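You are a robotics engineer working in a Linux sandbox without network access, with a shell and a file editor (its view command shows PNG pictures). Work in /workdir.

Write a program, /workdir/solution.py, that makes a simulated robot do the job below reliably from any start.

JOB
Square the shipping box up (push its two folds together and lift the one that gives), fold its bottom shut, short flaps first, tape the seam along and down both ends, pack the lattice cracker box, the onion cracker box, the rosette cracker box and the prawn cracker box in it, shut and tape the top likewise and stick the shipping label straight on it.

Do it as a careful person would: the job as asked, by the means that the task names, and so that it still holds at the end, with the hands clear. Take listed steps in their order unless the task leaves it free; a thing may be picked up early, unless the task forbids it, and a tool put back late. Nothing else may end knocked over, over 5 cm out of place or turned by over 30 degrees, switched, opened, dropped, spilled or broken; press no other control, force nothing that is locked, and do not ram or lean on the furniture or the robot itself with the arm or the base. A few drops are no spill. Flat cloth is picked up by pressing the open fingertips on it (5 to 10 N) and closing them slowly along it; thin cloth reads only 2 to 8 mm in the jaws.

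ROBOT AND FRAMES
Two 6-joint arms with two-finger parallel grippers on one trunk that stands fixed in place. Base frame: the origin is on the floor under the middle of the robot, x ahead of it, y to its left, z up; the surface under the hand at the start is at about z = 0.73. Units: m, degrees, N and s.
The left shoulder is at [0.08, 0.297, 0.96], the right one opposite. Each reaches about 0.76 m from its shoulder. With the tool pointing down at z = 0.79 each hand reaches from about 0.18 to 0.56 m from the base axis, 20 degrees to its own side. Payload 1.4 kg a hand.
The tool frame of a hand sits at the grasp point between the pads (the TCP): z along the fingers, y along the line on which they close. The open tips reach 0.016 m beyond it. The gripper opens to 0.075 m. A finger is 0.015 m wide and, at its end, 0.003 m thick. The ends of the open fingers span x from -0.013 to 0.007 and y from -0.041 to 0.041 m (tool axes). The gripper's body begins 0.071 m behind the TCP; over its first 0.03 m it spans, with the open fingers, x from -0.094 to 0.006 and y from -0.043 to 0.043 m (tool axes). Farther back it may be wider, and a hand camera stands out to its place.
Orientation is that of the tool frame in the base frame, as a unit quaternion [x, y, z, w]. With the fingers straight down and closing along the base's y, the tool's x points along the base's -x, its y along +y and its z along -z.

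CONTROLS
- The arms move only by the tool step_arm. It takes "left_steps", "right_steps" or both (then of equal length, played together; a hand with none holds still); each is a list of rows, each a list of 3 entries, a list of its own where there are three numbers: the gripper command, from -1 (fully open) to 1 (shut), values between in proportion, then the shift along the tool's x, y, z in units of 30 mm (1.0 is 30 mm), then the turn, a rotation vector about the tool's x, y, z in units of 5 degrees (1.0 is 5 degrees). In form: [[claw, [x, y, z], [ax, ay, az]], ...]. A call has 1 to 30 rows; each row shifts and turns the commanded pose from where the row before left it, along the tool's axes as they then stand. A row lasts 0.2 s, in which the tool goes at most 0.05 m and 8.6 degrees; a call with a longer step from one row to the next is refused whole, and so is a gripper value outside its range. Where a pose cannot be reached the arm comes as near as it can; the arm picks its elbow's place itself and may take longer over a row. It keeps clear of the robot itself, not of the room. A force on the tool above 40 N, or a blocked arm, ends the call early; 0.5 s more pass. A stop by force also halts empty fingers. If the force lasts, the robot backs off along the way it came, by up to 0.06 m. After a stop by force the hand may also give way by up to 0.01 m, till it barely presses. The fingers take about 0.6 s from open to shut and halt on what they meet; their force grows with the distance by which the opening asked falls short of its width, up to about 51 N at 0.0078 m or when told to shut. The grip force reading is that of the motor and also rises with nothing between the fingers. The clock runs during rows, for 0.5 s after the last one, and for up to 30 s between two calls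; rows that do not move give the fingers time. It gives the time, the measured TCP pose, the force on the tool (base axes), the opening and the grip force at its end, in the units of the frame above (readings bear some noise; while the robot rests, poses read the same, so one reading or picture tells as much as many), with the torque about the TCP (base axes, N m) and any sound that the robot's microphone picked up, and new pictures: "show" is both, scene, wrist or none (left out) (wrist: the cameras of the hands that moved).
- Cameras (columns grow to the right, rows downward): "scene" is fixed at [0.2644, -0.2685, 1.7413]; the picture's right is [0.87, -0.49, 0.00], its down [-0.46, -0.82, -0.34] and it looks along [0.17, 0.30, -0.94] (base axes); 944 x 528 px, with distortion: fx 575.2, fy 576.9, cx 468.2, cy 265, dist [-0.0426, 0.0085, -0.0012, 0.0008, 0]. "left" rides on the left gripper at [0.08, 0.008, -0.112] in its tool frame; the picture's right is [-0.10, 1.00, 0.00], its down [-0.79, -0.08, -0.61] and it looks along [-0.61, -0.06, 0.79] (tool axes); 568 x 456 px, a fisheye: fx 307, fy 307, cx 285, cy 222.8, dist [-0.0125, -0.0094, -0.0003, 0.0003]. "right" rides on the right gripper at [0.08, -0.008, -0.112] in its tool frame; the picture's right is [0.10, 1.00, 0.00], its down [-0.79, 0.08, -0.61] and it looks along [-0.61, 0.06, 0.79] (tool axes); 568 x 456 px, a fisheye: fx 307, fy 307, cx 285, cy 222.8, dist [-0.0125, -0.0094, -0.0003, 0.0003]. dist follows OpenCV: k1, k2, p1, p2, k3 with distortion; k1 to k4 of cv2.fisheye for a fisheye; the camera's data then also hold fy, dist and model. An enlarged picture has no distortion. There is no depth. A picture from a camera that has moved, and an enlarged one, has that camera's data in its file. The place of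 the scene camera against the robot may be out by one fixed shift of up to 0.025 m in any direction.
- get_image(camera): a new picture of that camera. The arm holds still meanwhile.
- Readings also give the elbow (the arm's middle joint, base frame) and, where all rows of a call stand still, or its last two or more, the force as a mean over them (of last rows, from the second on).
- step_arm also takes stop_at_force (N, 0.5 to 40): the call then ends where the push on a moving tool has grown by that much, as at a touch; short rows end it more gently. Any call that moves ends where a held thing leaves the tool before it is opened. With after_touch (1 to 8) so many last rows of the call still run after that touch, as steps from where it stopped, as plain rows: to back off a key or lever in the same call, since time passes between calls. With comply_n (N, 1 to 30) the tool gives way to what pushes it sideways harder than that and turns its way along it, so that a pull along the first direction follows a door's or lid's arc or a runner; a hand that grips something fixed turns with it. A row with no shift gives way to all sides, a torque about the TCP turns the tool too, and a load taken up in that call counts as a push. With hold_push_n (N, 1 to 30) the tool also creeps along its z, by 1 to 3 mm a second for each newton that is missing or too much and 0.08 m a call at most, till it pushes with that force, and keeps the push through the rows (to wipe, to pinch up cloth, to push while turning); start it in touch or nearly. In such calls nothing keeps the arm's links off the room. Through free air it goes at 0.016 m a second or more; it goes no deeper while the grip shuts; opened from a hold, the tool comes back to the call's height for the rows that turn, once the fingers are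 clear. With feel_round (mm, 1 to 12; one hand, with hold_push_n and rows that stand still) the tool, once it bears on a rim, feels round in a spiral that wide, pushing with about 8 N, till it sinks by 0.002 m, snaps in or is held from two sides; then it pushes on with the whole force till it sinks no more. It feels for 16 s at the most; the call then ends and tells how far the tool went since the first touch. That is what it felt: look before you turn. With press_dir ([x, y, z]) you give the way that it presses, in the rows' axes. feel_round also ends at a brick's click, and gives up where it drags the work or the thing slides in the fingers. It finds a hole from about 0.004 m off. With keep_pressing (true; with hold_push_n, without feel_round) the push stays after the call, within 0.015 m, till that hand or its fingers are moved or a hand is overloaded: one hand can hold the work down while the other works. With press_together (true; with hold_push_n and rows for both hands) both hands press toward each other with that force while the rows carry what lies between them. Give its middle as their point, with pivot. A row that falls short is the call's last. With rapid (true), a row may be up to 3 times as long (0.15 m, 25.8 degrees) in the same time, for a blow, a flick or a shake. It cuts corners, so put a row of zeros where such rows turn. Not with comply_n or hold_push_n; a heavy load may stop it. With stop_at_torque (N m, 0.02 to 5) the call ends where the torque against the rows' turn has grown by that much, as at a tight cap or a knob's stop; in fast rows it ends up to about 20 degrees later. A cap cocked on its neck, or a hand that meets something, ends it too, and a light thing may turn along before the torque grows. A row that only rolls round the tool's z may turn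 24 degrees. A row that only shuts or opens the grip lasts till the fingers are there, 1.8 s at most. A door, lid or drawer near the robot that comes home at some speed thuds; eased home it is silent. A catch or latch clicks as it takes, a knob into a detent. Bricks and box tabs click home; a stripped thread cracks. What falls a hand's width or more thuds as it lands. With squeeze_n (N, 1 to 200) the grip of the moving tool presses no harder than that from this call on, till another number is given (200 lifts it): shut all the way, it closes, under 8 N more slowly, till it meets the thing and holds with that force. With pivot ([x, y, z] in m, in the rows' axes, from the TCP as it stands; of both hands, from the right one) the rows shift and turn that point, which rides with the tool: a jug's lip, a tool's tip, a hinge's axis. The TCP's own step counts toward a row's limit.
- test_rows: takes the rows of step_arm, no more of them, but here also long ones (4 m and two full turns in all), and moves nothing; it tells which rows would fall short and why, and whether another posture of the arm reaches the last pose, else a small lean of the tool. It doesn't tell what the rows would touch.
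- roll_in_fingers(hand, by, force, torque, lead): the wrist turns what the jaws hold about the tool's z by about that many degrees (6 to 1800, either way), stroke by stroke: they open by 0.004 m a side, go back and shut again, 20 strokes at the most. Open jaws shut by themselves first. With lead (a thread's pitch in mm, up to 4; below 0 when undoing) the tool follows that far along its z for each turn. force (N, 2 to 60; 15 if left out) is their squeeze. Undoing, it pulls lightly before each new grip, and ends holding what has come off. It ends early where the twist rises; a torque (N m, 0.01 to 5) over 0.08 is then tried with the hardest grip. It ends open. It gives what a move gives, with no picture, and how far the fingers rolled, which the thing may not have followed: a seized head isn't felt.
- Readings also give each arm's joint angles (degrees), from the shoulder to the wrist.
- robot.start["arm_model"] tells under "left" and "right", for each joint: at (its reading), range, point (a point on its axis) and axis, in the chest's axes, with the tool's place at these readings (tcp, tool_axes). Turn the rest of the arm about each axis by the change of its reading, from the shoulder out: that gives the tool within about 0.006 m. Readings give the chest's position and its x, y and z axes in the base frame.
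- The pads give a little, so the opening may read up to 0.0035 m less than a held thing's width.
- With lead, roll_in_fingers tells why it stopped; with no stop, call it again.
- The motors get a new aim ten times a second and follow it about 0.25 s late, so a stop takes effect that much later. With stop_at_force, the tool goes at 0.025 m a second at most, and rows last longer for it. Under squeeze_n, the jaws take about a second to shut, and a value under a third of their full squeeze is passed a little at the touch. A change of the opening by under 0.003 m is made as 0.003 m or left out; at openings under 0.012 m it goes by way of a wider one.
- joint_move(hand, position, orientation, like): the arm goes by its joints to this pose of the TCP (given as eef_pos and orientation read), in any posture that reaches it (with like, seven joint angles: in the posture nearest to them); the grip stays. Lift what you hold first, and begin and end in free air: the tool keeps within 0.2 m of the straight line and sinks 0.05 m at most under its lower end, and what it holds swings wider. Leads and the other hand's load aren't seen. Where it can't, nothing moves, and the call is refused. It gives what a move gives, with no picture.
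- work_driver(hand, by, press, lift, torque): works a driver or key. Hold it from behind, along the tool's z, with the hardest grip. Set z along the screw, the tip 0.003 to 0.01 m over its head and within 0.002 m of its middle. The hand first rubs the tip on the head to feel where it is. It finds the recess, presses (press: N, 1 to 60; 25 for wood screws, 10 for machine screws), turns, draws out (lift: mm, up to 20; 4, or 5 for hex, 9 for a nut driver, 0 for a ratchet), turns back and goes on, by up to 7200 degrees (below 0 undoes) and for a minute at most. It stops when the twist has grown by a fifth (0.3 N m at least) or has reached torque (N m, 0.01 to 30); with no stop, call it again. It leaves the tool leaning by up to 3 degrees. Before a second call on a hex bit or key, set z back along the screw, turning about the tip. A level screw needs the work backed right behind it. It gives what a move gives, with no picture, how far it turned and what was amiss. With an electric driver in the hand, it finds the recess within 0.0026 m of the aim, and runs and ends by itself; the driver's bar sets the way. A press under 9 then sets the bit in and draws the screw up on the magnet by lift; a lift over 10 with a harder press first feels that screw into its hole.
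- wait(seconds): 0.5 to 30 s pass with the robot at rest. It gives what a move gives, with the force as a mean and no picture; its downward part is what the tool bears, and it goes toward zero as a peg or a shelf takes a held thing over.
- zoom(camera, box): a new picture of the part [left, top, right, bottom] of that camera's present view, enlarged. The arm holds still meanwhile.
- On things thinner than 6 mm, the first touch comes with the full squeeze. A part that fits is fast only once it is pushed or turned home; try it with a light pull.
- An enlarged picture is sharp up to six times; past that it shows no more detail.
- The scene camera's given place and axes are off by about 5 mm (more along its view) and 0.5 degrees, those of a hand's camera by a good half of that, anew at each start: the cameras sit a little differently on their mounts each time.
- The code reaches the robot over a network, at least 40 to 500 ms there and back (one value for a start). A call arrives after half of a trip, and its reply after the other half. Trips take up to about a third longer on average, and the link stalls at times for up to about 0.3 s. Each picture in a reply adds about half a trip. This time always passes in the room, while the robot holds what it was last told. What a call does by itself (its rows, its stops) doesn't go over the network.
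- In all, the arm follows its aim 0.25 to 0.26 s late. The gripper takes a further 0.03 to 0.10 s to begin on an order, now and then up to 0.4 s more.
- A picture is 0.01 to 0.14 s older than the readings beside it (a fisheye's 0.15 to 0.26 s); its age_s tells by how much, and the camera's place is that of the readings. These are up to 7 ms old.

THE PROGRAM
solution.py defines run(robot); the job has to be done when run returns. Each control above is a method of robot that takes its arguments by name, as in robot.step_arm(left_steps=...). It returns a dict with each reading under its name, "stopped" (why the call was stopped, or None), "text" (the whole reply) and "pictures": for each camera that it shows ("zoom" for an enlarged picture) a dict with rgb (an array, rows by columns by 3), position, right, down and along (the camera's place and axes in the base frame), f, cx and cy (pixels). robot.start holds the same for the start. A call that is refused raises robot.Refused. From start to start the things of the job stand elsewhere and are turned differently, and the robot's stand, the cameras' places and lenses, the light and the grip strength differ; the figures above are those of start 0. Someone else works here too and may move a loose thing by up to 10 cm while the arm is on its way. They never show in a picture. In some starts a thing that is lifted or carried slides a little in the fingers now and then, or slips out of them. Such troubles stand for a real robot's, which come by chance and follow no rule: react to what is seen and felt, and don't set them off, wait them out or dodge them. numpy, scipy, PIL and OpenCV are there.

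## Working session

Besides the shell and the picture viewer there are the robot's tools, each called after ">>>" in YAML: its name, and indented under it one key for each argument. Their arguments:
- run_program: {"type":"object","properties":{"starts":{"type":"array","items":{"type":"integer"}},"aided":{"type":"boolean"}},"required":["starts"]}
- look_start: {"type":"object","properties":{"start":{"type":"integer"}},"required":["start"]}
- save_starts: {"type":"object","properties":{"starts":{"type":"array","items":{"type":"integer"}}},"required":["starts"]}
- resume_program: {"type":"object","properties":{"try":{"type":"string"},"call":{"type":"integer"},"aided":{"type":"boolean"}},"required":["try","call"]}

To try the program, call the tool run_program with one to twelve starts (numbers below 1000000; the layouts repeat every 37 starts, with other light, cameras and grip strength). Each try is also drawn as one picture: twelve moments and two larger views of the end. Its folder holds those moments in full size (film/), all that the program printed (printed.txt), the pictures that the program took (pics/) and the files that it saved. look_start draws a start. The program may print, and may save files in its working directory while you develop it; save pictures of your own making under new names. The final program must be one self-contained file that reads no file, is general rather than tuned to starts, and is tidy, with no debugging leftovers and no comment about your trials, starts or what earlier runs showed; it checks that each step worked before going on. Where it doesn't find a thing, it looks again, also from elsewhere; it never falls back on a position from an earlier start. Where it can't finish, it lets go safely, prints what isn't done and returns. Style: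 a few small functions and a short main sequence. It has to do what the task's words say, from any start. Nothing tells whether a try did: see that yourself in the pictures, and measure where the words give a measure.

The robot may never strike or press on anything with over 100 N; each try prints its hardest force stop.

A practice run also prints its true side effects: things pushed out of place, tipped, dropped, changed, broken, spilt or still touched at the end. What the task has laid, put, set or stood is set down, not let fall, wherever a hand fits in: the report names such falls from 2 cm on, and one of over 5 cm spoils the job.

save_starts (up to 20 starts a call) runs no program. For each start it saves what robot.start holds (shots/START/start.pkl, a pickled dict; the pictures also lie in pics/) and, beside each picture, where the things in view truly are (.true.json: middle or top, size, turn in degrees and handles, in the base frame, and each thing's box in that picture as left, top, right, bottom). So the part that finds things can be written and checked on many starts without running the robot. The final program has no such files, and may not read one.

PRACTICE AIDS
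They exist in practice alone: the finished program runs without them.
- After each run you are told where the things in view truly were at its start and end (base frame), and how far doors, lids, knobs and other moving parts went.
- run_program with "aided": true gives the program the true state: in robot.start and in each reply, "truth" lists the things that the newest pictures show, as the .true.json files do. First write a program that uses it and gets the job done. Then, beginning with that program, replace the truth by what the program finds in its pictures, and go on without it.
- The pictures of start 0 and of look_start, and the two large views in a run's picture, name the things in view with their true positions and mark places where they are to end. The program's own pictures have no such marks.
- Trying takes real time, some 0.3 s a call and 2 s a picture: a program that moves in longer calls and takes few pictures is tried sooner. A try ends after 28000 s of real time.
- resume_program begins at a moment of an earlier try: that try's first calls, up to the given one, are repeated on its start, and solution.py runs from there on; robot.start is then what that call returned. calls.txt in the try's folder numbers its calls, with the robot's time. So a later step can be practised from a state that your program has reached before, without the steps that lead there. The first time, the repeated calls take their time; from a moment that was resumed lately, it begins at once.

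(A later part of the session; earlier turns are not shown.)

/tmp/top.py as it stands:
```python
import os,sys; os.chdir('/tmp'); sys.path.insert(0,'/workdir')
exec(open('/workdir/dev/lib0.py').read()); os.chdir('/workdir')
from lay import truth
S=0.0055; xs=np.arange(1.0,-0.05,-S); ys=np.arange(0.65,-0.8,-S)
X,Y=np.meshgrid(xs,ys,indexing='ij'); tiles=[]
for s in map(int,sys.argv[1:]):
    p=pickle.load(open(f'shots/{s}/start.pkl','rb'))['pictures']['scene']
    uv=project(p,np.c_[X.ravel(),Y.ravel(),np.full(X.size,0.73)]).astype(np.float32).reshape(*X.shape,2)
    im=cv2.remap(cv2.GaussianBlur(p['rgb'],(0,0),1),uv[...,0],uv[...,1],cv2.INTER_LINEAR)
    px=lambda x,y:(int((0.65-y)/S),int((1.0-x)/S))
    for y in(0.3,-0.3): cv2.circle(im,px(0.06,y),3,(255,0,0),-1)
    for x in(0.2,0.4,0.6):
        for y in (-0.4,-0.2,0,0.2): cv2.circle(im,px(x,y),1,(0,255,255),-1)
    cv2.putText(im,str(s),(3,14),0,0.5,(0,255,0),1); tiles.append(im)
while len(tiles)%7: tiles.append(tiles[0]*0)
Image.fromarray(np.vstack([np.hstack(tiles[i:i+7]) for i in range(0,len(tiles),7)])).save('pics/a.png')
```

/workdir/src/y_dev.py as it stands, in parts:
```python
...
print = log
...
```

```bash
cd /workdir; cat dev/top.py dev/tp.py dev/gun.py dev/fl.py dev/pk.py dev/lb.py
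```

```text
def rep5(b,tag,hs=('left','right')):
    s=boxstate(b.r).replace('None','-'); import re
    print(f'{tag} t={b.r["time"]:.0f}',' '.join(f'{h[0]}F{np.round(b.r[h+"_contact_force"]).astype(int)}' for h in hs),re.sub(r'(?<=\d)\.\d(?=[,\] ])','',s[s.find('yaw'):s.find(' bot')]+s[s.find(' top'):]),s[4:s.find('yaw')],b.r.get('heard',''))
rep4=rep5
def swing(B,h,ph,psi=54,along=0.06):
    Hn=B@pose([0,-0.082,0.004],np.eye(3)); return Hn@pose([0,0,0],rot([1,0,0],-ph))@np.linalg.inv(Hn)@anchor_pose(B,h,psi=psi,along=along)
def take(b,h,T,obs):
    transit(b,h,sh(T,-0.05*T[:3,2]),obs,**{'g'+h[0]:-0.5}); servo(b,**{h:T},n=2); b.go(**{'g'+h[0]:1},hold=4,squeeze_n=200); print('w',b.r[h+'_grip_width'])
def leave(b,h):
    b.go(**{'g'+h[0]:-0.4},hold=2); T=b.T(h); b.go(**{h:[sh(T,-0.06*T[:3,2]),sh(T,-0.08*T[:3,2]+0.035*Z)]})
def fold_top(b,U,to):
    B=up(U,0.047); take(b,'right',anchor_pose(B,'right',along=0.07),solid(U)); B=up(to,0.047); A=anchor_pose(B,'right',along=0.07)
    b.go(right=up(A,0.005),v=0.015); servo(b,right=A,n=2); U=upright(b); B=up(U,0.047); A=b.T('right'); print(U[:3,3],head(U))
    transit(b,'left',sh(two_pose(B,'left',0),-0.06*B[:3,0]),solid(U)+clutter(b.r)); fold_short(b,B,'left',A,top=166)
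    U=upright(b); B=up(U,0.047); A=swing(B,'left',0); take(b,'left',A,solid(U)); leave(b,'right'); e=-B[:3,0]
    S=lambda ph: short_pose(B,'right',ph,np.interp(ph,[0,40,90],[0.062,0.065,0.058]),off=np.interp(ph,[0,60],[0,0.022]),fw=4,ln=np.interp(ph,[0,60,90],[30,40,45]))
    transit(b,'right',sh(S(0),-0.04*e),solid(U),gr=gap2grip(0.04))
    for ph in(0,15,30,45,60,80,95):
        P=dict(right=S(ph),left=A); servo(b,cap=12,n=2,**P,show='scene' if ph in(45,95) else None)
        if ph in(45,95): rep5(b,f'{ph} {err(b,P)}')
    for ph in(15,30,44):
        P=dict(right=S(95),left=swing(B,'left',ph)); servo(b,cap=12,n=2,**P,show='scene' if ph in(44,) else None)
    rep5(b,f'swing {ph} {err(b,P)}')
    b.go(right=[S(80),S(50),sh(S(30),-0.05*e+0.01*Z)],left=[swing(B,'left',p) for p in(42,35,20)],v=0.015,show='scene'); rep5(b,'off')
    leave(b,'left'); U=upright(b); rep5(b,'free'); return up(U,0.047)
def squeeze_long(b,B):
    a,c=B[:3,0],B[:3,1]; S=lambda ph: long_poses(B,ph); L=S(-20)['left']; R=S(0)['right']; U=up(B,-0.047)
    transit(b,'left',sh(L,-0.03*a+0.05*Z),solid(U),gl=1); transit(b,'right',sh(R,-0.04*c),solid(U),gr=-1)
    b.go(left=L,right=sh(R,-0.025*c),show='scene'); rep4(b,'ready')
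    for ph in(0,15,28,40,52,64,78,94):
        P=S(ph); k=servo(b,cap=14,n=3,**P,show='scene' if ph in(40,94) else None); rep4(b,f'{ph} {k} {err(b,P)}'); assert ph<40 or tr(b.r,'shipping box front top flap')['now']>20
    P=[S(70),S(45),S(20)]
    b.go(**{h:[p[h] for p in P]+[up(P[-1][h],0.04)] for h in SIDE},v=0.015,show='scene'); rep4(b,'rest')
def swing(B,side,ph,psi=52,along=0.06):
    Hn=B@pose([0,side*0.082,0.004],np.eye(3)); return Hn@pose([0,0,0],rot([1,0,0],side*ph))@np.linalg.inv(Hn)@anchor_pose(B,'left',side,psi=psi,along=along)
def fold_top(b,U,to):
    B=up(U,0.047); take(b,'right',anchor_pose(B,'right',along=0.07),solid(U)); B=up(to,0.047); A=anchor_pose(B,'right',along=0.07)
    b.go(right=up(A,0.005),v=0.015); servo(b,right=A,n=2); U=upright(b); B=up(U,0.047); A=b.T('right'); print(U[:3,3],head(U))
    transit(b,'left',sh(two_pose(B,'left',0),-0.06*B[:3,0]),solid(U)+clutter(b.r)); fold_short(b,B,'left',A,top=166)
    U=upright(b); B=up(U,0.047); A=swing(B,1,0); take(b,'left',A,solid(U)); leave(b,'right'); e=-B[:3,0]
    S=lambda ph: short_pose(B,'right',ph,np.interp(ph,[0,40,60,95],[0.062,0.067,0.065,0.052]),off=0,fw=0,ln=np.interp(ph,[0,60,90],[30,40,48]))
    transit(b,'right',sh(S(0),-0.04*e),solid(U),gr=1)
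    for ph in(0,15,30,45,60,80,97):
        P=dict(right=S(ph),left=A); servo(b,cap=12,n=2,**P,show='scene' if ph in(45,97) else None)
        if ph in(45,97): rep5(b,f'{ph} {err(b,P)}')
    for side,top in((1,48),(-1,44)):
        if side<0: take(b,'left',swing(B,-1,0),solid(U))
        for ph in(15,30,top):
            P=dict(right=S(97),left=swing(B,side,ph)); servo(b,cap=12,n=2,**P,show='scene' if ph==top else None)
        rep5(b,f'swing {ph} {err(b,P)}'); b.go(left=swing(B,side,0.58*top-6),v=0.015); leave(b,'left')
    b.go(right=[S(80),S(50),sh(S(30),-0.05*e+0.01*Z)],v=0.015)
    U=upright(b); rep5(b,'free'); return up(U,0.047)
def take(b,h,T,obs):
    transit(b,h,sh(T,-0.07*T[:3,2]+0.03*Z),obs,**{'g'+h[0]:-0.6}); servo(b,**{h:sh(T,-0.045*T[:3,2]+0.012*Z)},n=1,show='scene'); servo(b,**{h:T},n=2,show='scene'); rep5(b,'take '+err(b,{h:T})); b.go(**{'g'+h[0]:1},hold=4,squeeze_n=200); assert b.r[h+'_grip_width']>0.001
def swing(B,ph): return B@pose([0,0.082,0.004],rot([1,0,0],ph))@pose([-0.092,0,0.058],down(0,74))
def fold_top(b,U,to):
    B=up(U,0.047); take(b,'right',anchor_pose(B,'right',along=0.07),solid(U)); B=up(to,0.047); A=anchor_pose(B,'right',along=0.07)
    b.go(right=up(A,0.005),v=0.015); servo(b,right=A,n=2); U=upright(b); B=up(U,0.047); A=b.T('right'); print(U[:3,3],head(U))
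    transit(b,'left',sh(two_pose(B,'left',0),-0.06*B[:3,0]),solid(U)+clutter(b.r)); fold_short(b,B,'left',A,top=166)
    U=upright(b); B=up(U,0.047); A=swing(B,0); take(b,'left',A,solid(U)); leave(b,'right'); e=-B[:3,0]
    S=lambda ph: short_pose(B,'right',ph,np.interp(ph,[0,40,60,95],[0.062,0.067,0.065,0.054]),off=np.interp(ph,[45,80],[0,-0.02]),fw=0,ln=np.interp(ph,[0,60,90],[30,40,48]))
    transit(b,'right',sh(S(0),-0.04*e),solid(U),gr=1)
    for ph in(0,15,30,45,60,80,97):
        P=dict(right=S(ph),left=A); servo(b,cap=12,n=2,**P,show='scene' if ph in(45,97) else None)
    rep5(b,f'{ph} {err(b,P)}')
    for ph in(20,40,60):
        P=dict(right=S(97),left=swing(B,ph)); servo(b,cap=12,n=2,**P)
    b.go(right=[S(80),S(50),sh(S(30),-0.05*e+0.01*Z)],v=0.015,show='scene'); rep5(b,'captured'); return B
def close_long(b,B,to,frame_of):
    transit(b,'right',pose([0.3,-0.36,0.98],down(20,30)),solid(up(B,-0.047)))
    for s in(0.33,0.67,1): servo(b,left=swing(lerp(B,to,s),58),n=2)
    B=frame_of(b); rep5(b,f'turned {B[:3,3]} {head(B)}'); a,c=B[:3,0],B[:3,1]; I=np.interp; A=b.T('left'); B1=A@np.linalg.inv(swing(np.eye(4),58))
    N=lambda ph: flap_tip(B,[0,1,0],0.082,ph,I(ph,[0,45,90],[0.062,0.065,0.055]),np.array([I(ph,[50,85],[0,0.04]),0,0.004]),down(90,I(ph,[0,60],[22,40])),(I(ph,[30,90],[-0.013,0.007]),0,0.016))
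    transit(b,'right',sh(N(0),-0.035*c),solid(up(B,-0.047)),gr=gap2grip(0.06))
    for n,f in((0,58),(15,58),(30,58),(42,45),(56,28),(72,28),(88,28)):
        P=dict(right=N(n),left=swing(B1,f)); t=np.radians(n); F=7*min(1,n/15)*(np.cos(t)*c-np.sin(t)*Z)
        drive(b,P,dict(right=F,left=-F*[1,1,0]*0.8),n=4,tol=0.004,cap=9); look(b)
        rep5(b,f'near {n} {err(b,P)}'); assert n<30 or (tr(b.r,'shipping box front top flap') or dict(now=90))['now']>n-28
    R=Hyb('right',(0.007,0,0.016)); b.go(right=R.cmd(N(90),-11*Z)); R.update(b); b.go(right=R.cmd(N(90),-11*Z)); leave(b,'left'); B=frame_of(b); rep5(b,'pinned')
    def K(ph,w):
        t=np.radians(ph); r=I(ph,[30,90],[0.064,0.06]); return tip(at(B,-0.055,0.082-r*np.sin(t)-w/2,0.006+r*np.cos(t)),B[:3,:3]@down(0,45),(0.003,0,0.016))
    transit(b,'left',up(K(15,0.06),0.045),solid(up(B,-0.047)),gl=gap2grip(0.06))
    for ph,w in((15,0.06),(32,0.06),(48,0.05),(64,0.044),(80,0.044)):
        P=dict(left=K(ph,w)); servo(b,cap=8,n=2,**P,gl=gap2grip(w),show='scene' if ph in(48,80) else None)
        if ph in(48,80): rep5(b,f'far {ph} {err(b,P)}')
    L=Hyb('left',(0.007,0,0.016))
    for k in range(2): b.go(left=L.cmd(K(88,0.044),-12*Z)); L.update(b,0.5)
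    T=b.T('right'); b.go(right=[T,up(T,0.03),sh(T,0.07*Z-0.06*c)],v=0.02,show='scene'); rep5(b,f'held {L.e}')
    assert all((tr(b.r,f'shipping box {n} top flap') or dict(now=90))['now']>70 for n in('front','back'))

FF={h:np.zeros(6) for h in SIDE}
def ffq(h,T,F):
    return np.degrees(jac(h,ik(h,T)[0])[:3].T@F/KP)
def drive(b,P,F={},n=2,tol=0.005,cap=7.,v=0.012,**kw):
    for k in range(n):
        C={}
        for h,T in P.items():
            d=ik(h,b.cmd[h])[0]-ik(h,b.T(h))[0]-FF[h]; f=np.linalg.lstsq(jac(h,ik(h,T)[0])[:3].T,np.radians(d)*KP,rcond=None)[0]
            FF[h]=ffq(h,T,F.get(h,np.zeros(3))); C[h]=fk(h,ik(h,T)[0]+FF[h]+d*min(1,cap/np.linalg.norm(f)))
        b.go(**C,v=v,**kw)
        if max(np.linalg.norm(b.T(h)[:3,3]-T[:3,3]) for h,T in P.items())<tol: break
def pin_pose(B,al=-0.05,z=0.0): return hold_pose(B,z,al,45)
def press_roof(b,B):
    L=Hyb('left',(0.007,0,0.016)); jgo(b,left=pin_pose(B,z=0.09),gl=-1); servo(b,left=pin_pose(B,z=0.075),n=2)
    L.d=b.cmd['left'][:3,3]-pin_pose(B,z=0.075)[:3,3]; L.d[2]=0
    for z,f,w in((0.04,5,0.075),(0.015,8,0.075),(0.008,9,0.04)):
        b.go(left=L.cmd(pin_pose(B,z=z),-f*Z),gl=gap2grip(w),v=0.012); L.update(b,0.5); rep4(b,f'roof {L.e}',['left'])
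    return L
def turn_box(b,B,L,to,zc=-0.06):
    Bs=[lerp(B,to,s) for s in np.linspace(0,1,4)]
    R=lambda B,o=0: tip(at(B,0.085,-0.083-o,zc),B[:3,:3]@down(85,52),(-0.003,0,0.016))
    jgo(b,right=up(R(B,0.05),0.04),gr=1); servo(b,right=R(B,0.02),n=1); 
    for Bk in Bs[1:]:
        b.go(left=L.cmd(pin_pose(Bk,z=0.008),-8*Z),right=push('right',R(Bk),3*Bk[:3,1]),v=0.012,show='scene'); L.update(b,0.3); rep4(b,'turn '+err(b,dict(right=R(Bk))))
    b.go(right=[R(Bk,0.04),up(R(Bk,0.06),0.1)])
    return Bs[-1]
def tape(b,B,H):
    B=up(B,0.009); a=B[:3,0]; Hi=np.linalg.inv(H); R=Hyb('right',at(Hi,*ROLLER),(5.0,at(Hi,*COM)))
    def mv(x,z,be,fa=0,fz=0,c=0,gain=0.4,**k):
        b.go(right=R.cmd(gunat(at(B,x,c,z),-a,be)@H,fa*a+fz*Z),v=0.015,**k); R.update(b,gain); p=(roller(b,H)-B[:3,3])@B[:3,:3]
        print(f'{x*1000:.0f},{z*1000:.0f}>{(p*1000).round().astype(int)}{b.r.get("heard","")}',end='; '); return p
    def free(x,z,be,c=0):
        for k in range(4):
            p=mv(x,z,be,c=c,gain=0.7)
            if np.linalg.norm(p-[x,c,z])<0.004: break
    jgo(b,right=guncmd(gunat(at(B,0.1,-0.05,0.05),-a,-15),H),w=4)
    free(0.085,0.025,-15,-0.055); z0=mv(0.085,0.008,-15,fz=-4,c=-0.055)[2]-0.012; B=up(B,z0); R.d[2]=0
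    mv(0.1,0.03,-15,c=-0.04); mv(0.15,0.02,-15); free(0.14,-0.058,-15)
    for z in(-0.058,-0.03,-0.01): w=mv(0.122,z,-15,fa=-4.5)[0]
    R.d-=(R.d@a)*a; mv(w+0.016,-0.01,-15); mv(w+0.016,0.024,-15); free(w-0.018,0.02,-15)
    mv(w-0.018,0.012,-15,fz=-6)
    for x,be in((0.07,-10),(0.04,-5),(0.015,0)): mv(x,0.012,be,fz=-7)
    T=b.T('left'); b.go(left=[T,up(T,0.03),sh(T,0.06*Z-0.06*a+0.1*B[:3,1])],v=0.015,show='scene')
    K=lambda z: tip(at(B,-0.02,0.058,z),B[:3,:3]@down(-55,72),(0.007,0,0.016))
    jgo(b,left=sh(K(0.04),0.05*B[:3,1]-0.04*a),gl=1)
    for x,be in((-0.015,15),(-0.045,32),(-0.075,48)): mv(x,0.012,be,fz=-7)
    L=Hyb('left',(0.007,0,0.016)); servo(b,left=K(0.025),n=2); L.d=b.cmd['left'][:3,3]-K(0.025)[:3,3]; L.d[2]=0
    b.go(left=L.cmd(K(0.005),-12*Z),v=0.012,show='scene'); print(L.update(b))
    z1=mv(-0.09,0.012,50,fz=-5)[2]
    for x in np.arange(-0.1,-0.16,-0.01):
        p=mv(x,0.012,50,fz=-4,gain=0.2)
        if p[2]<z1-0.008: break
    B=up(B,z1-0.012); R.d[2]=0; x=p[0]; free(x-0.008,-0.014,50)
    for z in(-0.014,-0.038,-0.06): x=mv(x+0.004,z,50,fa=4.5)[0]-0.004
    look(b)
    for be in(40,32,25):
        mv(x+0.004,-0.06,be,fa=4)
        if 'snap' in b.r.get('heard',''): break
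    R.d-=(R.d@a)*a; mv(x-0.035,-0.05,35); mv(x-0.04,0.05,35)
    T=b.T('left'); b.go(left=[T,up(T,0.03),sh(T,0.05*Z+0.04*B[:3,1]-0.04*a)],v=0.015)
ROLLER=np.array([0.229,-0.036,0.0])
def gunframe(r):
    t=tr(r,'red tape gun'); R=rot([0,0,1],t['yaw'])
    return pose(np.r_[t['centre'][:2],0.759]+R@[-0.0934,-0.017,0],R)
def gunat(P,d,beta):
    """gun pose with roller centre at P, travelling along d, handle leading by beta"""
    d=unit(d); Z=np.array([0,0,1.]); c,s=np.cos(np.radians(beta)),np.sin(np.radians(beta))
    g=-Z*c-d*s; n=-d*c+Z*s; R=np.array([g,n,np.cross(g,n)]).T
    return pose(np.array(P)-R@ROLLER,R)
def hd(a): return np.array([np.cos(np.radians(a)),np.sin(np.radians(a)),0])
COM=np.array([0.11,0.005,0.0])
def pushes(h,T,loads):
    q=ik(h,T)[0]; W=np.zeros(6)
    for F,at in loads: W+=np.r_[F,np.cross(np.array(at)-T[:3,3],F)]
    return fk(h,q+np.degrees(jac(h,q).T@W/KP))
def guncmd(G,H,F=(0,0,0)):
    return pushes('right',G@H,[([0,0,5.0],G[:3,:3]@COM+G[:3,3]),(np.array(F,float),G[:3,:3]@ROLLER+G[:3,3])])
def others(r):
    known=('shipping box','cracker','label','leaflet','card')
    return [{k:v for k,v in t.items() if k not in('size','box')} for t in r.get('truth',[]) if not any(k in t['name'] for k in known)]
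def grep(b,H,tag):
    G=b.T('right')@np.linalg.inv(H); t=tr(b.r,'red tape gun')
    print(tag,'t',b.r['time'],'roller',(G[:3,:3]@ROLLER+G[:3,3]).round(3),'g',G[:3,0].round(2),'up',G[:3,2].round(2),'F',b.r['right_contact_force'],'w',b.r['right_grip_width'],t and (t['centre'],t['yaw'],t['tilt']),[o for o in others(b.r) if o['name']!='red tape gun'], b.r.get('sound',''))
H1=pose([0.025,0,-0.004],down(0,40)); H2=pose([0.04,0,-0.004],down(180,-6))
def gunpose(x,y,yaw): return pose([x,y,0.759],rot([0,0,1],yaw))
def grab(b,G,H):
    T=G@H; A=sh(T,-0.07*T[:3,2]); jgo(b,right=up(A,0.04),gr=-1); b.go(right=[A,up(T,0.003)],v=0.02); servo(b,right=T,n=2,tol=0.003)
    b.go(gr=1,hold=3); print('grab',b.r['right_grip_width'],err(b,dict(right=T)))
def setdown(b,G,H):
    b.go(right=[guncmd(up(G,0.03),H),guncmd(up(G,-0.005),H),up(G@H,-0.003)],v=0.012); b.go(gr=-1,hold=3); T=b.T('right'); b.go(right=sh(T,-0.07*T[:3,2]+0.02*Z))
def regrip(b,G,G2):
    grab(b,G,H1); b.go(right=guncmd(up(G,0.05),H1),v=0.012); jgo(b,right=guncmd(up(G2,0.05),H1),w=4); setdown(b,G2,H1); look(b)
    grab(b,G2,H2); b.go(right=guncmd(up(G2,0.15),H2),v=0.012,show='scene')
def roller(b,H=H2):
    G=b.T('right')@np.linalg.inv(H); return G[:3,:3]@ROLLER+G[:3,3]
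def clamp_pose(h,lam,psi):
    e=np.array([0,-SIDE[h],0]); d=rot([0,1,0],psi)@[0,0,-1.]; l=np.radians(lam)
    return tip(-0.082*e,frame(np.sin(l)*e+np.cos(l)*d,np.sin(l)*d-np.cos(l)*e),(-0.013,0,0.016))
PAR=[(l,p) for l in(50,56,62) for p in range(0,360,10)]
CL={h:np.array([clamp_pose(h,*p) for p in PAR]) for h in SIDE}
def clamp_search(h,Ms):
    Ms=np.array(Ms); T=Ms[:,None]@CL[h][None]; m=vmargin(h,T,-8*SIDE[h]*Ms[:,None,:3,1]); C,r=vspheres(h,T,0.0)
    m=np.minimum(m,((C[...,2]-r).min(-1)-0.77)*1000).min(0); i=m.argmax(); print(h,round(m[i]),PAR[i]); return T[:,i]
def tumble(b,M0,M1,F=8,roll=25):
    A=M0@pose([-0.072,0,-0.01],np.eye(3)); E=M1@pose([-0.01,0,0.072],rot([0,1,0],roll))
    K=lambda s,z: pose(np.r_[lerp(A,E,s)[:2,3],z],lerp(A,E,s)[:3,:3])
    Ms=[A,K(0.2,0.9),K(0.5,0.95),K(1,0.965),E]; W={h:clamp_search(h,Ms) for h in SIDE}
    P=lambda k,o=0: {h:sh(W[h][k],o*SIDE[h]*Ms[k][:3,1]) for h in SIDE}
    jgo(b,**P(0,0.04),gl=1,gr=1); servo(b,**P(0,0.015),n=2)
    d={h:b.cmd[h][:3,3]-P(0,0.015)[h][:3,3] for h in SIDE}
    def mv(ks,f,dz=0):
        b.go(**{h:[push(h,sh(W[h][k],d[h]+dz*Z),-f*SIDE[h]*Ms[k][:3,1]) for k in ks] for h in SIDE},v=0.015,w=5,show='scene'); k=ks[-1]; n=Ms[k][:3,1]
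        for h in SIDE:
            e=W[h][k][:3,3]-b.T(h)[:3,3]; d[h]+=0.6*(e-(e@n)*n)
        s=boxstate(b.r); t=tr(b.r,'shipping box front bottom flap') or tr(b.r,'shipping box back bottom flap'); print(err(b,P(k)),s[:s.find('wall')],b.r.get('heard',''),t and t['axis'])
    for k in range(4): mv([k],F)
    mv([4],F,-0.012); mv([4],0); b.go(**P(4,0.04),v=0.015,show='scene'); print(boxstate(b.r))
def stand_by_flap(b,h,U1,U2):
    G=anchor_pose(up(np.eye(4),0.05),h,along=0.06); T=U1@G; A=sh(T,-0.06*T[:3,2])
    transit(b,h,A,solid(U1)+clutter(b.r),**{'g'+h[0]:-0.5}); servo(b,**{h:T},n=2); b.go(**{'g'+h[0]:1},hold=4,show='scene'); print('w',b.r[h+'_grip_width'],boxstate(b.r))
    Us=[up(U1,.035)]+[up(lerp(U1,U2,s),0.03+0.035*np.sin(np.pi*s)) for s in(.25,.5,.75,1)]+[up(U2,-0.003)]
    for U in Us:
        b.go(**{h:pushes(h,U@G,[(1.2*Z,U[:3,3])])},v=0.015,w=5,show='scene'); print(err(b,{h:U@G}),boxstate(b.r),b.r.get('heard',''))
import itertools
def shell(U):
    I=np.eye(3)
    return [(U@pose([s*0.1105,0,0.04],I),np.array([0.002,0.08,0.092])) for s in(1,-1)]+[(U@pose([0,s*0.0805,0.04],I),np.array([0.11,0.002,0.094])) for s in(1,-1)]
def slot(U,a,c,z,pitch,lean):
    """tool pose for a cracker whose middle is at a, c, z of the box"""
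    return U@pose([a,c,z],rot([1,0,0],lean))@pose([0.018,0,0.003],down(0,pitch))
def upright(b):
    look(b); t=tr(b.r,'shipping box inside')
    if t: return bframe(t['top'],(t['yaw']+150)%180-150,0.786)
    t=tr(b.r,'shipping box'); y=(t['yaw']+150)%180-150; return bframe(np.array(t['centre'])+0.082*hd(y+90),y,0.786)
GP=list(itertools.product((0,180),(42,36,48),(0,-12,12),(0,-10,10)))
def pick(b,name,U):
    look(b); t=tr(b.r,name); K=bframe(t['centre'],t['yaw'],0.749); obs=clutter(b.r,[name])+solid(U); h='left'
    T=K@np.array([pose(rot(Z,f)@[0.018,0,0.005],rot(Z,f+y)@rot([1,0,0],r)@down(0,p)) for f,p,r,y in GP]); pen=np.array([(abs(p-42)/8+abs(r)/4+abs(y)/3) for f,p,r,y in GP])
    C,r=vspheres(h,T,0.075); g=np.min([vboxgap(C,r,*x).min(-1) for x in obs],0)*1000
    i=(np.minimum(np.minimum(vik(h,T)[1],15),g)-pen).argmax(); T=T[i]; print(name,GP[i],g[i].round(),vik(h,T)[1].round())
    transit(b,h,up(T,0.06),obs+clutter(b.r),gl=-1); servo(b,left=up(T,0.05),n=2,show='left'); servo(b,left=T,n=2,tol=0.004)
    b.go(gl=1,hold=4,squeeze_n=25); print('w',b.r['left_grip_width'],err(b,dict(left=T)),tr(b.r,name))
    b.go(left=up(T,0.07),v=0.02,show='wrist')
    return clutter(b.r,[name])
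def place(b,U,c,z,obs,name):
    S=lambda z,c=c*0.8,ln=np.sign(c)*8: slot(U,0.052,c,z,47,ln)
    transit(b,'left',S(0.175),obs+solid(U),held=np.array([[0.015,0,-0.01,0.05]])); servo(b,left=S(0.17),n=2,show='left'); look(b)
    for k in np.arange(0.13,z+0.02,-0.04): servo(b,left=S(k),n=1); print('  ',round(k,3),err(b,dict(left=S(k))),b.r['left_contact_force'])
    servo(b,left=S(z+0.012,c),n=2); track(b,left=S(z-0.003,c,np.sign(c)*5),v=0.01,show='both'); print('  down',err(b,dict(left=S(z,c))),b.r['left_contact_force'],b.r['left_grip_width'])
    b.go(gl=gap2grip(0.064),hold=3); servo(b,left=S(z+0.05,c*0.9),n=1); track(b,left=S(0.1)); track(b,left=S(0.17),show='scene')
    t=tr(b.r,name); V=upright(b); print('  box',V[:3,3],head(V),t and (((t['centre']-V[:3,3])@V[:3,:3]).round(3),t['yaw'],t['tilt']),b.r.get('heard',''))
    return V
def place(b,U,side,z0,obs,name):
    S=lambda a,c,z,ln=0: slot(U,a,side*c,z,43,side*ln)
    transit(b,'left',S(0.045,0,0.178),obs+solid(U),held=np.array([[0.015,0,-0.01,0.05]])); servo(b,left=S(0.045,0,0.175),n=2); look(b)
    if b.r['left_grip_width']<0.04: print('LOST',tr(b.r,name)); return U
    servo(b,left=S(0.045,0,0.135),n=2); servo(b,left=S(0.058,0,0.13),n=2,tol=0.003)
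    track(b,left=S(0.058,0.02,z0+0.075,8),v=0.015); servo(b,left=S(0.058,0.046,z0+0.05,10),n=2); print('  side',err(b,dict(left=S(0.058,0.046,z0+0.05,10))),b.r['left_contact_force'])
    servo(b,left=S(0.058,0.044,z0+0.012,8),n=2); track(b,left=S(0.058,0.042,z0-0.003,6),v=0.01,show='both'); print('  down',err(b,dict(left=S(0.058,0.042,z0))),b.r['left_contact_force'],b.r['left_grip_width'])
    b.go(gl=gap2grip(0.063),hold=3); track(b,left=S(0.058,0.042,z0+0.04,8),v=0.015); track(b,left=S(0.055,0.02,0.09)); track(b,left=S(0.05,0.01,0.175),show='scene')
    t=tr(b.r,name); V=upright(b); print('  box',V[:3,3],head(V),t and (((t['centre']-V[:3,3])@V[:3,:3]).round(3),t['yaw'],t['tilt']),b.r.get('heard',''))
    return V
def flat_hand(heading,pitch,side): return down(heading,pitch)@rot([0,0,1],90*side)
```

```bash
cd /workdir; for f in e33 e34 e35 e37 e38 e39; do echo "#### $f"; cat dev/$f.py; done; grep -n "def lean" -A4 dev/lib0.py dev/kin.py; grep -n "def flatframe" -A5 dev/*.py | head -12; grep -n "^def rot\|^def tip\|^def frame\|^def down" -A3 dev/lib0.py dev/kin.py
```

```text
#### e33
def run(robot):
    global PAR,CL
    b=Bot(robot,'062_start25'); jgo(b,left=pose([0.3,0.2,1.0],down(-20,40)),right=pose([0.3,-0.42,0.98],down(20,30)))
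    PAR=[(l,p) for l in(64,) for p in range(0,360,10)]; CL={h:np.array([clamp_pose(h,*p) for p in PAR]) for h in SIDE}
    M0=bframe((0.505,-0.149),-36,0.861); M1=bframe((0.49,-0.08),-20,0.842); F=12
    A=M0@pose([-0.065,0,-0.012],np.eye(3)); E=M1@pose([-0.01,0,0.065],rot([0,1,0],20))
    K=lambda s,z: pose(np.r_[lerp(A,E,s)[:2,3],z],lerp(A,E,s)[:3,:3])
    Ms=[A,K(0.05,0.87),K(0.15,0.89),K(0.3,0.91),K(0.5,0.93),K(0.75,0.95),K(1,0.96),K(1,0.93),E]; W={h:clamp_search(h,Ms) for h in SIDE}
    P=lambda k,o=0: {h:sh(W[h][k],o*SIDE[h]*Ms[k][:3,1]) for h in SIDE}
    jgo(b,**P(0,0.04),gl=1,gr=1); servo(b,**P(0,0.015),n=2)
    d={h:b.cmd[h][:3,3]-P(0,0.015)[h][:3,3] for h in SIDE}
    def mv(k,f,dz=0):
        b.go(**{h:push(h,sh(W[h][k],d[h]+dz*Z),-f*SIDE[h]*Ms[k][:3,1]) for h in SIDE},v=0.015,w=5,show='scene'); n=Ms[k][:3,1]
        for h in SIDE:
            e=W[h][k][:3,3]-b.T(h)[:3,3]; d[h]+=0.6*(e-(e@n)*n)
        s=boxstate(b.r); t=tr(b.r,'shipping box front bottom flap') or tr(b.r,'shipping box back bottom flap')
        print(k,[((b.T(h)[:3,3]-W[h][k][:3,3])@Ms[k][:3,:3]*1000).round() for h in SIDE],[np.degrees(Rot.from_matrix(W[h][k][:3,:3].T@b.T(h)[:3,:3]).as_rotvec()).round() for h in SIDE],s[:s.find('wall')],b.r.get('heard',''),t and t['axis'])
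        if k in(0,2): zoomat(b,Ms[k][:3,3],0.15)
        return b.T('left')[:3,3]@n-b.T('right')[:3,3]@n
    mv(0,3); w=mv(0,F)
    for k in range(1,9):
        if mv(k,F)<w-0.03: return
    mv(8,F,-0.012); mv(8,0); b.go(**P(8,0.04),v=0.015,show='scene'); print(boxstate(b.r))
#### e34
def run(robot):
    b=Bot(robot,'068_start25'); U=bframe((0.487,-0.077),-27,0.844)@pose([0,0,0],rot([0,1,0],-90))
    transit(b,'left',pose([0.3,0.25,1.0],down(-20,40)),solid(U)+clutter(b.r))
    stand_by_flap(b,'right',U,bframe((0.47,-0.05),-80,0.786))
#### e35
def run(robot):
    b=Bot(robot,'070_start25'); G=anchor_pose(up(np.eye(4),0.05),'right',along=0.06); U=bframe((0.44,0.0),-80,0.786)
    b.go(right=up(U@G,0.012),v=0.015); servo(b,right=U@G,n=2); b.go(gr=-0.6,hold=3); T=b.T('right'); b.go(right=sh(T,-0.06*T[:3,2]))
    U=upright(b); print(U[:3,3],head(U)); transit(b,'right',pose([0.3,-0.4,0.98],down(20,30)),solid(U))
    for n,c,z in(('lattice',1,-0.027),('prawn',-1,-0.027),('rosette',1,0.011),('onion',-1,0.011)):
        n+=' cracker box'; obs=pick(b,n,U); U=place(b,U,c,z,obs,n)
    transit(b,'left',pose([0.3,0.25,1.0],down(-20,40)),solid(U),show='scene'); zoomat(b,U[:3,3],0.16)
#### e37
H2=pose([0.04,0,-0.004],down(180,-10))
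def topframe(b):
    look(b); t=tr(b.r,'shipping box')
    if not t: return up(upright(b),0.047)
    y=(t['yaw']+120)%180-120; return bframe(np.array(t['centre'])+0.082*hd(y+90),y,0.833)
def run(robot):
    b=Bot(robot,'070_start25'); leave(b,'right'); U=upright(b); transit(b,'left',pose([0.3,0.25,1.0],down(-20,40)),solid(U))
    B=fold_top(b,U,bframe((0.45,-0.08),-83,0.786)); close_long(b,B,bframe((0.47,-0.12),-40,0.833),topframe)
    G2=gunpose(0.44,-0.54,45); jgo(b,right=pose([0.3,-0.4,0.98],down(20,30))); grab(b,G2,H2); b.go(right=guncmd(up(G2,0.15),H2),v=0.012)
    B=topframe(b); rep5(b,'tape'); tape(b,B,H2)
    jgo(b,left=pose([0.33,0.15,0.95],down(-45,45)),right=guncmd(gunat(at(B,0.1,-0.1,0.08),-B[:3,0],0),H2),w=4); jgo(b,right=guncmd(up(G2,0.15),H2),w=4); setdown(b,G2,H2); zoomat(b,at(B,0,0,0),0.15)
    zoomat(b,[0.665,0.283,0.805],0.09)
#### e38
def lab(b,tag):
    look(b); t=tr(b.r,'shipping label'); print(tag,b.r['time'],'F',b.r['left_contact_force'],'w',b.r['left_grip_width'],b.T('left')[:3,3].round(3),t and (t['centre'],t['yaw'],t['tilt'],t['foot_top_z']),b.r.get('heard',''))
def run(robot):
    b=Bot(robot,'081_start25'); B=topframe(b); U=up(B,-0.047); box=[(U,np.array([0.113,0.083,0.052]))]; obs=clutter(b.r)+box
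    t=tr(b.r,'shipping label'); a=t['yaw']+90; d=hd(a); e=np.array(t['centre'])-0.057*d
    T=pose(e+0.004*Z,flat_hand(a,72,1))
    transit(b,'left',sh(T,-0.05*d+0.01*Z),obs,gl=gap2grip(0.03)); servo(b,left=sh(T,-0.04*d),n=3,tol=0.002); look(b,'left')
    servo(b,left=T,n=3,tol=0.002); look(b,'left'); zoomat(b,e,0.09); lab(b,'at')
    b.go(gl=1,hold=4,squeeze_n=200); lab(b,'shut'); look(b,'left')
    for dz,dx in((0.01,0),(0.025,0.005),(0.05,0.01),(0.08,0)):
        track(b,left=sh(T,dz*Z+dx*d),v=0.008); lab(b,f'lift {dz}')
    look(b,'left'); zoomat(b,e+0.07*Z,0.12)
    P=pose(at(B,-0.057,0.036,0.08),B[:3,:3]@flat_hand(0,72,1))
    transit(b,'left',P,obs,held=np.array([[0,0,0.06,0.05]]),v=0.02); servo(b,left=P,n=2); lab(b,'over'); look(b,'left'); zoomat(b,P[:3,3],0.15)
    jgo(b,right=pose(at(B,0,-0.2,0.06),B[:3,:3]@down(90,45))); look(b,'right')
#### e39
def lab(b,tag):
    look(b); t=tr(b.r,'shipping label'); print(tag,b.r['time'],'F',b.r['left_contact_force'],b.r['right_contact_force'],'w',b.r['left_grip_width'],b.T('left')[:3,3].round(3),t and (((t['centre']-BB[:3,3])@BB[:3,:3]).round(3),t['yaw']+90-head(BB),t['tilt'],t['foot_top_z']),b.r.get('heard',''))
def run(robot):
    global BB
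    b=Bot(robot,'082_start25'); BB=B=bframe((0.522,-0.142),-31,0.835)
    P=lambda a,z,p: pose(at(B,a,0.036,z),B[:3,:3]@flat_hand(0,p,1))
    servo(b,left=P(-0.03,0.085,72),n=2); lab(b,'above')
    for a,z,p in((-0.032,0.065,74),(-0.043,0.045,78),(-0.052,0.025,80),(-0.056,0.012,80)):
        servo(b,left=P(a,z,p),n=2,tol=0.003); lab(b,f'{z}')
    look(b,'right')
    K=lambda a,z: tip(at(B,a,0.036,z),B[:3,:3]@down(90,40),(0.007,0,0.016))
    jgo(b,right=K(0.025,0.05),gr=gap2grip(0.03)); servo(b,right=K(0.025,0.02),n=2); R=Hyb('right',(0.007,0,0.016)); R.d=b.cmd['right'][:3,3]-K(0.025,0.02)[:3,3]
    b.go(right=R.cmd(K(0.025,0),-8*Z),v=0.01); R.update(b); lab(b,'pressed'); zoomat(b,at(B,0,0,0),0.12)
    b.go(gl=gap2grip(0.012),hold=3); lab(b,'open'); look(b,'left')
    for a in(-0.07,-0.09,-0.13):
        track(b,left=P(a,0.014,80),v=0.008); lab(b,f'back {a}')
    look(b,'left'); zoomat(b,at(B,0,0,0),0.12)
    T=b.T('right'); b.go(right=[T,up(T,0.04)]); jgo(b,right=pose(at(B,0,-0.2,0.06),B[:3,:3]@down(90,45))); look(b,'right'); lab(b,'free'); zoomat(b,at(B,0,0,0),0.12)
dev/kin.py:63:def lean(toward,tilt,roll):
dev/kin.py-64-    """fingers down, leaning so the tips point toward the heading (deg) by tilt; roll = heading of tool -x"""
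dev/kin.py-65-    return rot([np.sin(np.radians(toward)),-np.cos(np.radians(toward)),0],tilt)@down(roll)
dev/kin.py-66-def boxframe(r):
dev/kin.py-67-    t=tr(r,'shipping box'); return pose([t['centre'][0],t['centre'][1],0.73],rot([0,0,1],t['yaw']))
dev/kin.py:60:def flatframe(r):
dev/kin.py-61-    i=tr(r,'shipping box inside'); R=rot([0,0,1],i['yaw'])
dev/kin.py-62-    return pose(np.r_[i['top'][:2],0.73]+R@[0.08,0.045,0],R)
dev/kin.py-63-def lean(toward,tilt,roll):
dev/kin.py-64-    """fingers down, leaning so the tips point toward the heading (deg) by tilt; roll = heading of tool -x"""
dev/kin.py-65-    return rot([np.sin(np.radians(toward)),-np.cos(np.radians(toward)),0],tilt)@down(roll)
dev/lib0.py:7:def rot(axis,deg): return Rot.from_rotvec(unit(axis)*np.radians(deg)).as_matrix()
dev/lib0.py-8-def pose(p,R):
dev/lib0.py-9-    T=np.eye(4); T[:3,:3]=R; T[:3,3]=p; return T
dev/lib0.py:10:def frame(z,x):
dev/lib0.py-11-    z=unit(z); y=unit(np.cross(z,x)); return np.array([np.cross(y,z),y,z]).T
dev/lib0.py:12:def down(yaw=0,pitch=0):
dev/lib0.py-13-    return rot([0,0,1],yaw)@rot([0,1,0],-pitch)@np.diag([-1.,1,-1])
dev/lib0.py-14-def lerp(A,B,s):
dev/lib0.py-15-    w=Rot.from_matrix(A[:3,:3].T@B[:3,:3]).as_rotvec()
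--
dev/kin.py:39:def tip(p,R,o=(-0.003,0,0.016)): return pose(np.array(p)-R@o,R)
dev/kin.py-40-def boxstate(r):
dev/kin.py-41-    o=[]
dev/kin.py-42-    for t in r.get('truth',[]):
```

```bash
cd /tmp; cat > q.py <<'E'
import pickle,numpy as np
np.set_printoptions(precision=2,suppress=True,linewidth=200)
L=pickle.load(open('/tmp/layouts.pkl','rb'))
print(type(L), list(L[0].keys()) if isinstance(L,(dict,list)) else '')
for n in range(37):
    l=L[n]; print(n,' '.join(f"{k[:3]}({v[0]:.2f},{v[1]:.2f},{v[2]:.0f})" for k,v in l.items() if v is not None and len(v)==3))
E
python3 q.py; cat /tmp/top2.py | head -30
```

```text
<class 'dict'> ['lattice', 'onion', 'rosette', 'prawn', 'flat', 'label', 'gun', 'table', 'leaflet']
0 lat(0.33,0.13,60) oni(0.28,0.36,-170) ros(0.39,0.35,-1) pra(0.42,0.26,22) fla(0.40,-0.12,-90) lab(0.53,0.21,0) gun(0.30,-0.48,-26) tab(0.57,-0.12,-0) lea(0.71,-0.12,-0)
1 lat(0.27,0.19,-102) oni(0.32,0.38,155) ros(0.40,0.12,132) pra(0.57,0.30,-126) fla(0.35,-0.17,-70) lab(0.51,0.15,2) gun(0.34,-0.46,20) tab(0.57,-0.12,-0) lea(0.68,-0.11,-4)
2 lat(0.39,0.11,-87) oni(0.36,0.26,-58) ros(0.53,0.10,105) pra(0.49,0.32,146) fla(0.50,-0.17,-90) lab(0.62,0.16,0) gun(0.44,-0.52,12) tab(0.67,-0.18,-0) lea(0.81,-0.17,-1)
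3 lat(0.39,0.19,-113) oni(0.39,0.36,-160) ros(0.51,0.14,65) pra(0.52,0.27,59) fla(0.52,-0.13,-70) lab(0.64,0.24,-17) gun(0.48,-0.48,0) tab(0.67,-0.12,0) lea(0.72,-0.13,6)
4 lat(0.43,0.16,-99) oni(0.45,0.39,-52) ros(0.54,0.14,-73) pra(0.61,0.31,-49) fla(0.44,-0.14,-75) lab(0.65,0.14,24) gun(-0.12,-0.86,-109) tab(0.67,-0.12,0) lea(0.84,-0.02,0)
5 lat(0.42,0.10,-65) oni(0.45,0.25,88) ros(0.56,0.10,-18) pra(0.47,0.35,3) fla(0.49,-0.16,-72) lab(0.68,0.22,26) gun(0.56,-0.52,11) tab(0.72,-0.17,-0) lea(0.84,-0.15,-7)
6 lat(0.33,0.02,-116) oni(0.47,0.07,-124) ros(0.46,-0.05,-135) pra(0.66,-0.03,165) fla(0.26,-0.28,-164) lab(0.56,-0.12,-40) gun(0.19,-0.35,-18) tab(0.36,-0.38,-45) lea(0.41,-0.54,-45)
7 lat(0.28,0.17,89) oni(0.28,0.31,77) ros(0.43,0.17,-72) pra(0.41,0.31,-113) fla(0.42,-0.11,-126) lab(0.55,0.20,-10) gun(0.50,-0.43,-109) tab(0.57,-0.07,0) lea(0.70,-0.02,3)
8 lat(0.38,0.10,-2) oni(0.41,0.23,-55) ros(0.49,0.09,-77) pra(0.52,0.21,75) fla(0.53,-0.18,-61) lab(0.62,0.16,-1) gun(0.55,-0.60,33) tab(0.67,-0.17,0) lea(0.80,-0.15,-2)
9 lat(0.55,0.01,-160) oni(0.65,0.27,136) ros(0.61,0.10,-60) pra(0.75,0.11,-6) fla(0.44,-0.25,-108) lab(0.72,-0.05,-33) gun(0.16,-0.44,-22) tab(0.49,-0.31,-45) lea(0.61,-0.40,-47)
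10 lat(0.27,0.07,106) oni(0.26,0.29,-92) ros(0.39,0.23,-19) pra(0.38,0.10,-8) fla(0.35,-0.21,-78) lab(0.56,0.07,23) gun(0.36,-0.57,46) tab(0.57,-0.17,0) lea(0.62,-0.27,-5)
11 lat(0.34,0.13,79) oni(0.34,0.26,59) ros(0.49,0.09,176) pra(0.45,0.23,-26) fla(0.45,-0.24,-75) lab(0.61,0.20,10) gun(-0.12,-0.86,-109) tab(0.62,-0.17,0) lea(0.72,-0.14,-1)
12 lat(0.32,0.10,-18) oni(0.32,0.27,-113) ros(0.51,0.10,57) pra(0.55,0.29,37) fla(0.51,-0.10,3) lab(0.64,0.12,2) gun(0.47,-0.45,34) tab(0.62,-0.12,0) lea(0.73,-0.18,4)
13 lat(0.34,0.08,92) oni(0.42,0.27,-81) ros(0.50,0.10,15) pra(0.51,0.32,78) fla(0.50,-0.17,-90) lab(0.62,0.16,0) gun(-0.12,-0.86,-109) tab(0.67,-0.17,-0) lea(0.81,-0.17,-0)
14 lat(0.45,0.27,-25) oni(0.45,0.38,80) ros(0.51,0.16,129) pra(0.55,0.39,77) fla(0.48,-0.11,-87) lab(0.66,0.13,-10) gun(0.46,-0.52,16) tab(0.67,-0.12,0) lea(0.77,-0.20,3)
15 lat(0.38,0.18,95) oni(0.49,0.34,-69) ros(0.49,0.23,-176) pra(0.61,0.41,23) fla(0.48,-0.08,-88) lab(0.64,0.23,-20) gun(0.42,-0.38,4) tab(0.67,-0.08,0) lea(0.78,-0.17,-1)
16 lat(0.26,0.13,-89) oni(0.34,0.24,90) ros(0.40,0.14,12) pra(0.35,0.40,-116) fla(0.41,-0.15,-100) lab(0.57,0.19,-3) gun(0.45,-0.47,2) tab(0.57,-0.12,0) lea(0.62,-0.14,10)
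17 lat(0.52,0.09,66) oni(0.39,0.18,10) ros(0.59,0.28,52) pra(0.37,0.07,-81) fla(0.50,-0.17,-90) lab(0.62,0.16,0) gun(0.44,-0.52,12) tab(0.67,-0.17,-0) lea(0.81,-0.17,-0)
18 lat(0.65,0.05,28) oni(0.61,0.15,176) ros(0.55,-0.00,-39) pra(0.72,0.22,163) fla(0.35,-0.21,-105) lab(0.71,-0.07,-8) gun(0.11,-0.40,-34) tab(0.49,-0.31,-45) lea(0.66,-0.34,-39)
19 lat(0.28,0.08,32) oni(0.29,0.24,170) ros(0.40,0.07,161) pra(0.39,0.21,-86) fla(0.40,-0.20,-81) lab(0.49,0.20,19) gun(0.30,-0.53,-73) tab(0.57,-0.17,-0) lea(0.67,-0.06,3)
20 lat(0.34,0.15,98) oni(0.34,0.32,-89) ros(0.44,0.16,-12) pra(0.49,0.30,-108) fla(0.45,-0.17,-90) lab(0.57,0.16,0) gun(-0.12,-0.86,-109) tab(0.62,-0.17,0) lea(0.76,-0.17,-0)
21 lat(0.47,0.02,-119) oni(0.59,0.17,155) ros(0.51,-0.10,-50) pra(0.60,-0.00,-158) fla(0.35,-0.31,-133) lab(0.68,-0.10,-54) gun(-0.01,-0.51,-19) tab(0.43,-0.38,-45) lea(0.44,-0.52,-37)
22 lat(0.48,0.08,109) oni(0.65,0.25,-69) ros(0.61,0.03,-117) pra(0.70,0.11,103) fla(0.39,-0.20,-110) lab(0.70,-0.09,-48) gun(0.12,-0.32,-45) tab(0.50,-0.31,-45) lea(0.64,-0.40,-46)
23 lat(0.41,0.05,-123) oni(0.55,0.15,-124) ros(0.49,-0.07,-123) pra(0.63,0.06,145) fla(0.31,-0.26,-135) lab(0.63,-0.12,-45) gun(0.10,-0.49,-8) tab(0.43,-0.38,-45) lea(0.53,-0.48,-45)
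24 lat(0.30,0.18,96) oni(0.34,0.31,-164) ros(0.47,0.15,-148) pra(0.45,0.30,139) fla(0.44,-0.15,-87) lab(0.57,0.17,0) gun(0.34,-0.46,-37) tab(0.62,-0.12,0) lea(0.72,-0.25,16)
25 lat(0.44,0.20,-59) oni(0.43,0.38,-116) ros(0.61,0.14,148) pra(0.55,0.27,-74) fla(0.48,-0.16,-96) lab(0.67,0.28,36) gun(0.60,-0.48,10) tab(0.72,-0.12,0) lea(0.77,-0.04,-6)
26 lat(0.31,0.10,-12) oni(0.45,0.17,-14) ros(0.45,0.09,0) pra(0.44,0.29,80) fla(0.51,-0.15,-98) lab(0.57,0.16,0) gun(0.39,-0.52,14) tab(0.62,-0.17,0) lea(0.76,-0.17,0)
27 lat(0.36,0.13,-108) oni(0.31,0.37,89) ros(0.49,0.20,-7) pra(0.44,0.33,55) fla(0.41,-0.15,-100) lab(0.59,0.14,11) gun(0.47,-0.50,14) tab(0.62,-0.12,0) lea(0.73,-0.17,-1)
28 lat(0.48,-0.00,-139) oni(0.58,0.12,26) ros(0.61,-0.08,-133) pra(0.71,0.08,128) fla(0.40,-0.27,-157) lab(0.72,-0.14,-11) gun(0.07,-0.43,-41) tab(0.49,-0.38,-45) lea(0.51,-0.52,-54)
29 lat(0.44,0.13,135) oni(0.45,0.33,-159) ros(0.58,0.08,151) pra(0.56,0.20,20) fla(0.51,-0.20,-88) lab(0.73,0.07,-32) gun(0.59,-0.53,34) tab(0.72,-0.17,0) lea(0.88,-0.17,-0)
30 lat(0.42,0.19,140) oni(0.50,0.31,82) ros(0.67,0.30,84) pra(0.54,0.16,-76) fla(0.50,-0.10,-73) lab(0.67,0.15,20) gun(0.45,-0.54,28) tab(0.67,-0.12,0) lea(0.77,-0.20,-8)
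31 lat(0.44,0.08,-140) oni(0.45,0.21,143) ros(0.42,-0.03,-40) pra(0.61,0.13,49) fla(0.27,-0.25,-131) lab(0.55,-0.10,-40) gun(0.07,-0.49,-68) tab(0.75,0.08,-45) lea(0.62,-0.26,-47)
32 lat(0.32,0.13,-69) oni(0.37,0.36,-98) ros(0.47,0.18,-134) pra(0.48,0.32,13) fla(0.45,-0.12,-90) lab(0.57,0.21,0) gun(0.43,-0.52,42) tab(0.62,-0.12,0) lea(0.76,-0.12,-0)
33 lat(0.36,0.27,88) oni(0.47,0.29,-7) ros(0.56,0.15,-116) pra(0.45,0.38,14) fla(0.47,-0.16,-106) lab(0.60,0.31,3) gun(0.50,-0.44,18) tab(0.67,-0.12,0) lea(0.79,-0.05,5)
34 lat(0.49,0.03,-35) oni(0.60,0.11,78) ros(0.59,-0.05,-133) pra(0.68,-0.00,160) fla(0.40,-0.28,-151) lab(0.73,-0.12,-48) gun(0.06,-0.49,-14) tab(0.49,-0.38,-45) lea(0.48,-0.52,-42)
35 lat(0.36,0.11,-56) oni(0.33,0.22,101) ros(0.53,0.12,90) pra(0.51,0.27,172) fla(0.51,-0.17,-124) lab(0.62,0.10,5) gun(0.49,-0.50,4) tab(0.62,-0.17,-0) lea(0.76,-0.15,5)
36 lat(0.42,0.12,161) oni(0.66,0.15,-143) ros(0.46,-0.02,134) pra(0.59,0.04,177) fla(0.28,-0.22,-148) lab(0.68,-0.02,-42) gun(0.09,-0.54,11) tab(0.42,-0.31,-45) lea(0.55,-0.50,-41)
exec(open('/tmp/hd.py').read())
CAM=pickle.load(open('/tmp/cams.pkl','rb'))
def topview(s,k=400,z=0.73):
    p=pickle.load(open(f'/workdir/shots/{s}/start.pkl','rb'))['pictures']['scene']; x,y=np.meshgrid(np.arange(1.0,-0.1,-1/k),np.arange(0.7,-0.95,-1/k),indexing='ij')
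    uv=project(p,np.c_[x.ravel(),y.ravel(),np.full(x.size,z)],*CAM.get((s,'scene'),(None,None))).reshape(*x.shape,2).astype(np.float32)
    im=cv2.remap(p['rgb'],uv[...,0],uv[...,1],cv2.INTER_LINEAR); f=lambda x,y:(int((0.7-y)*k),int((1-x)*k))
    for a in np.arange(0,1,0.2):
        for b in np.arange(-0.8,0.7,0.2): cv2.circle(im,f(a,b),1,(0,0,255),-1)
    for sy in(0.3,-0.3): cv2.circle(im,f(0.06,sy),4,(255,0,0),-1)
    cv2.circle(im,f(0.45,-0.08),4,(0,255,0),-1); cv2.putText(im,str(s),(4,22),0,0.8,(255,255,0),2); return im,f
if __name__=='__main__': tile([topview(int(s))[0] for s in sys.argv[1:]],4,495)
```

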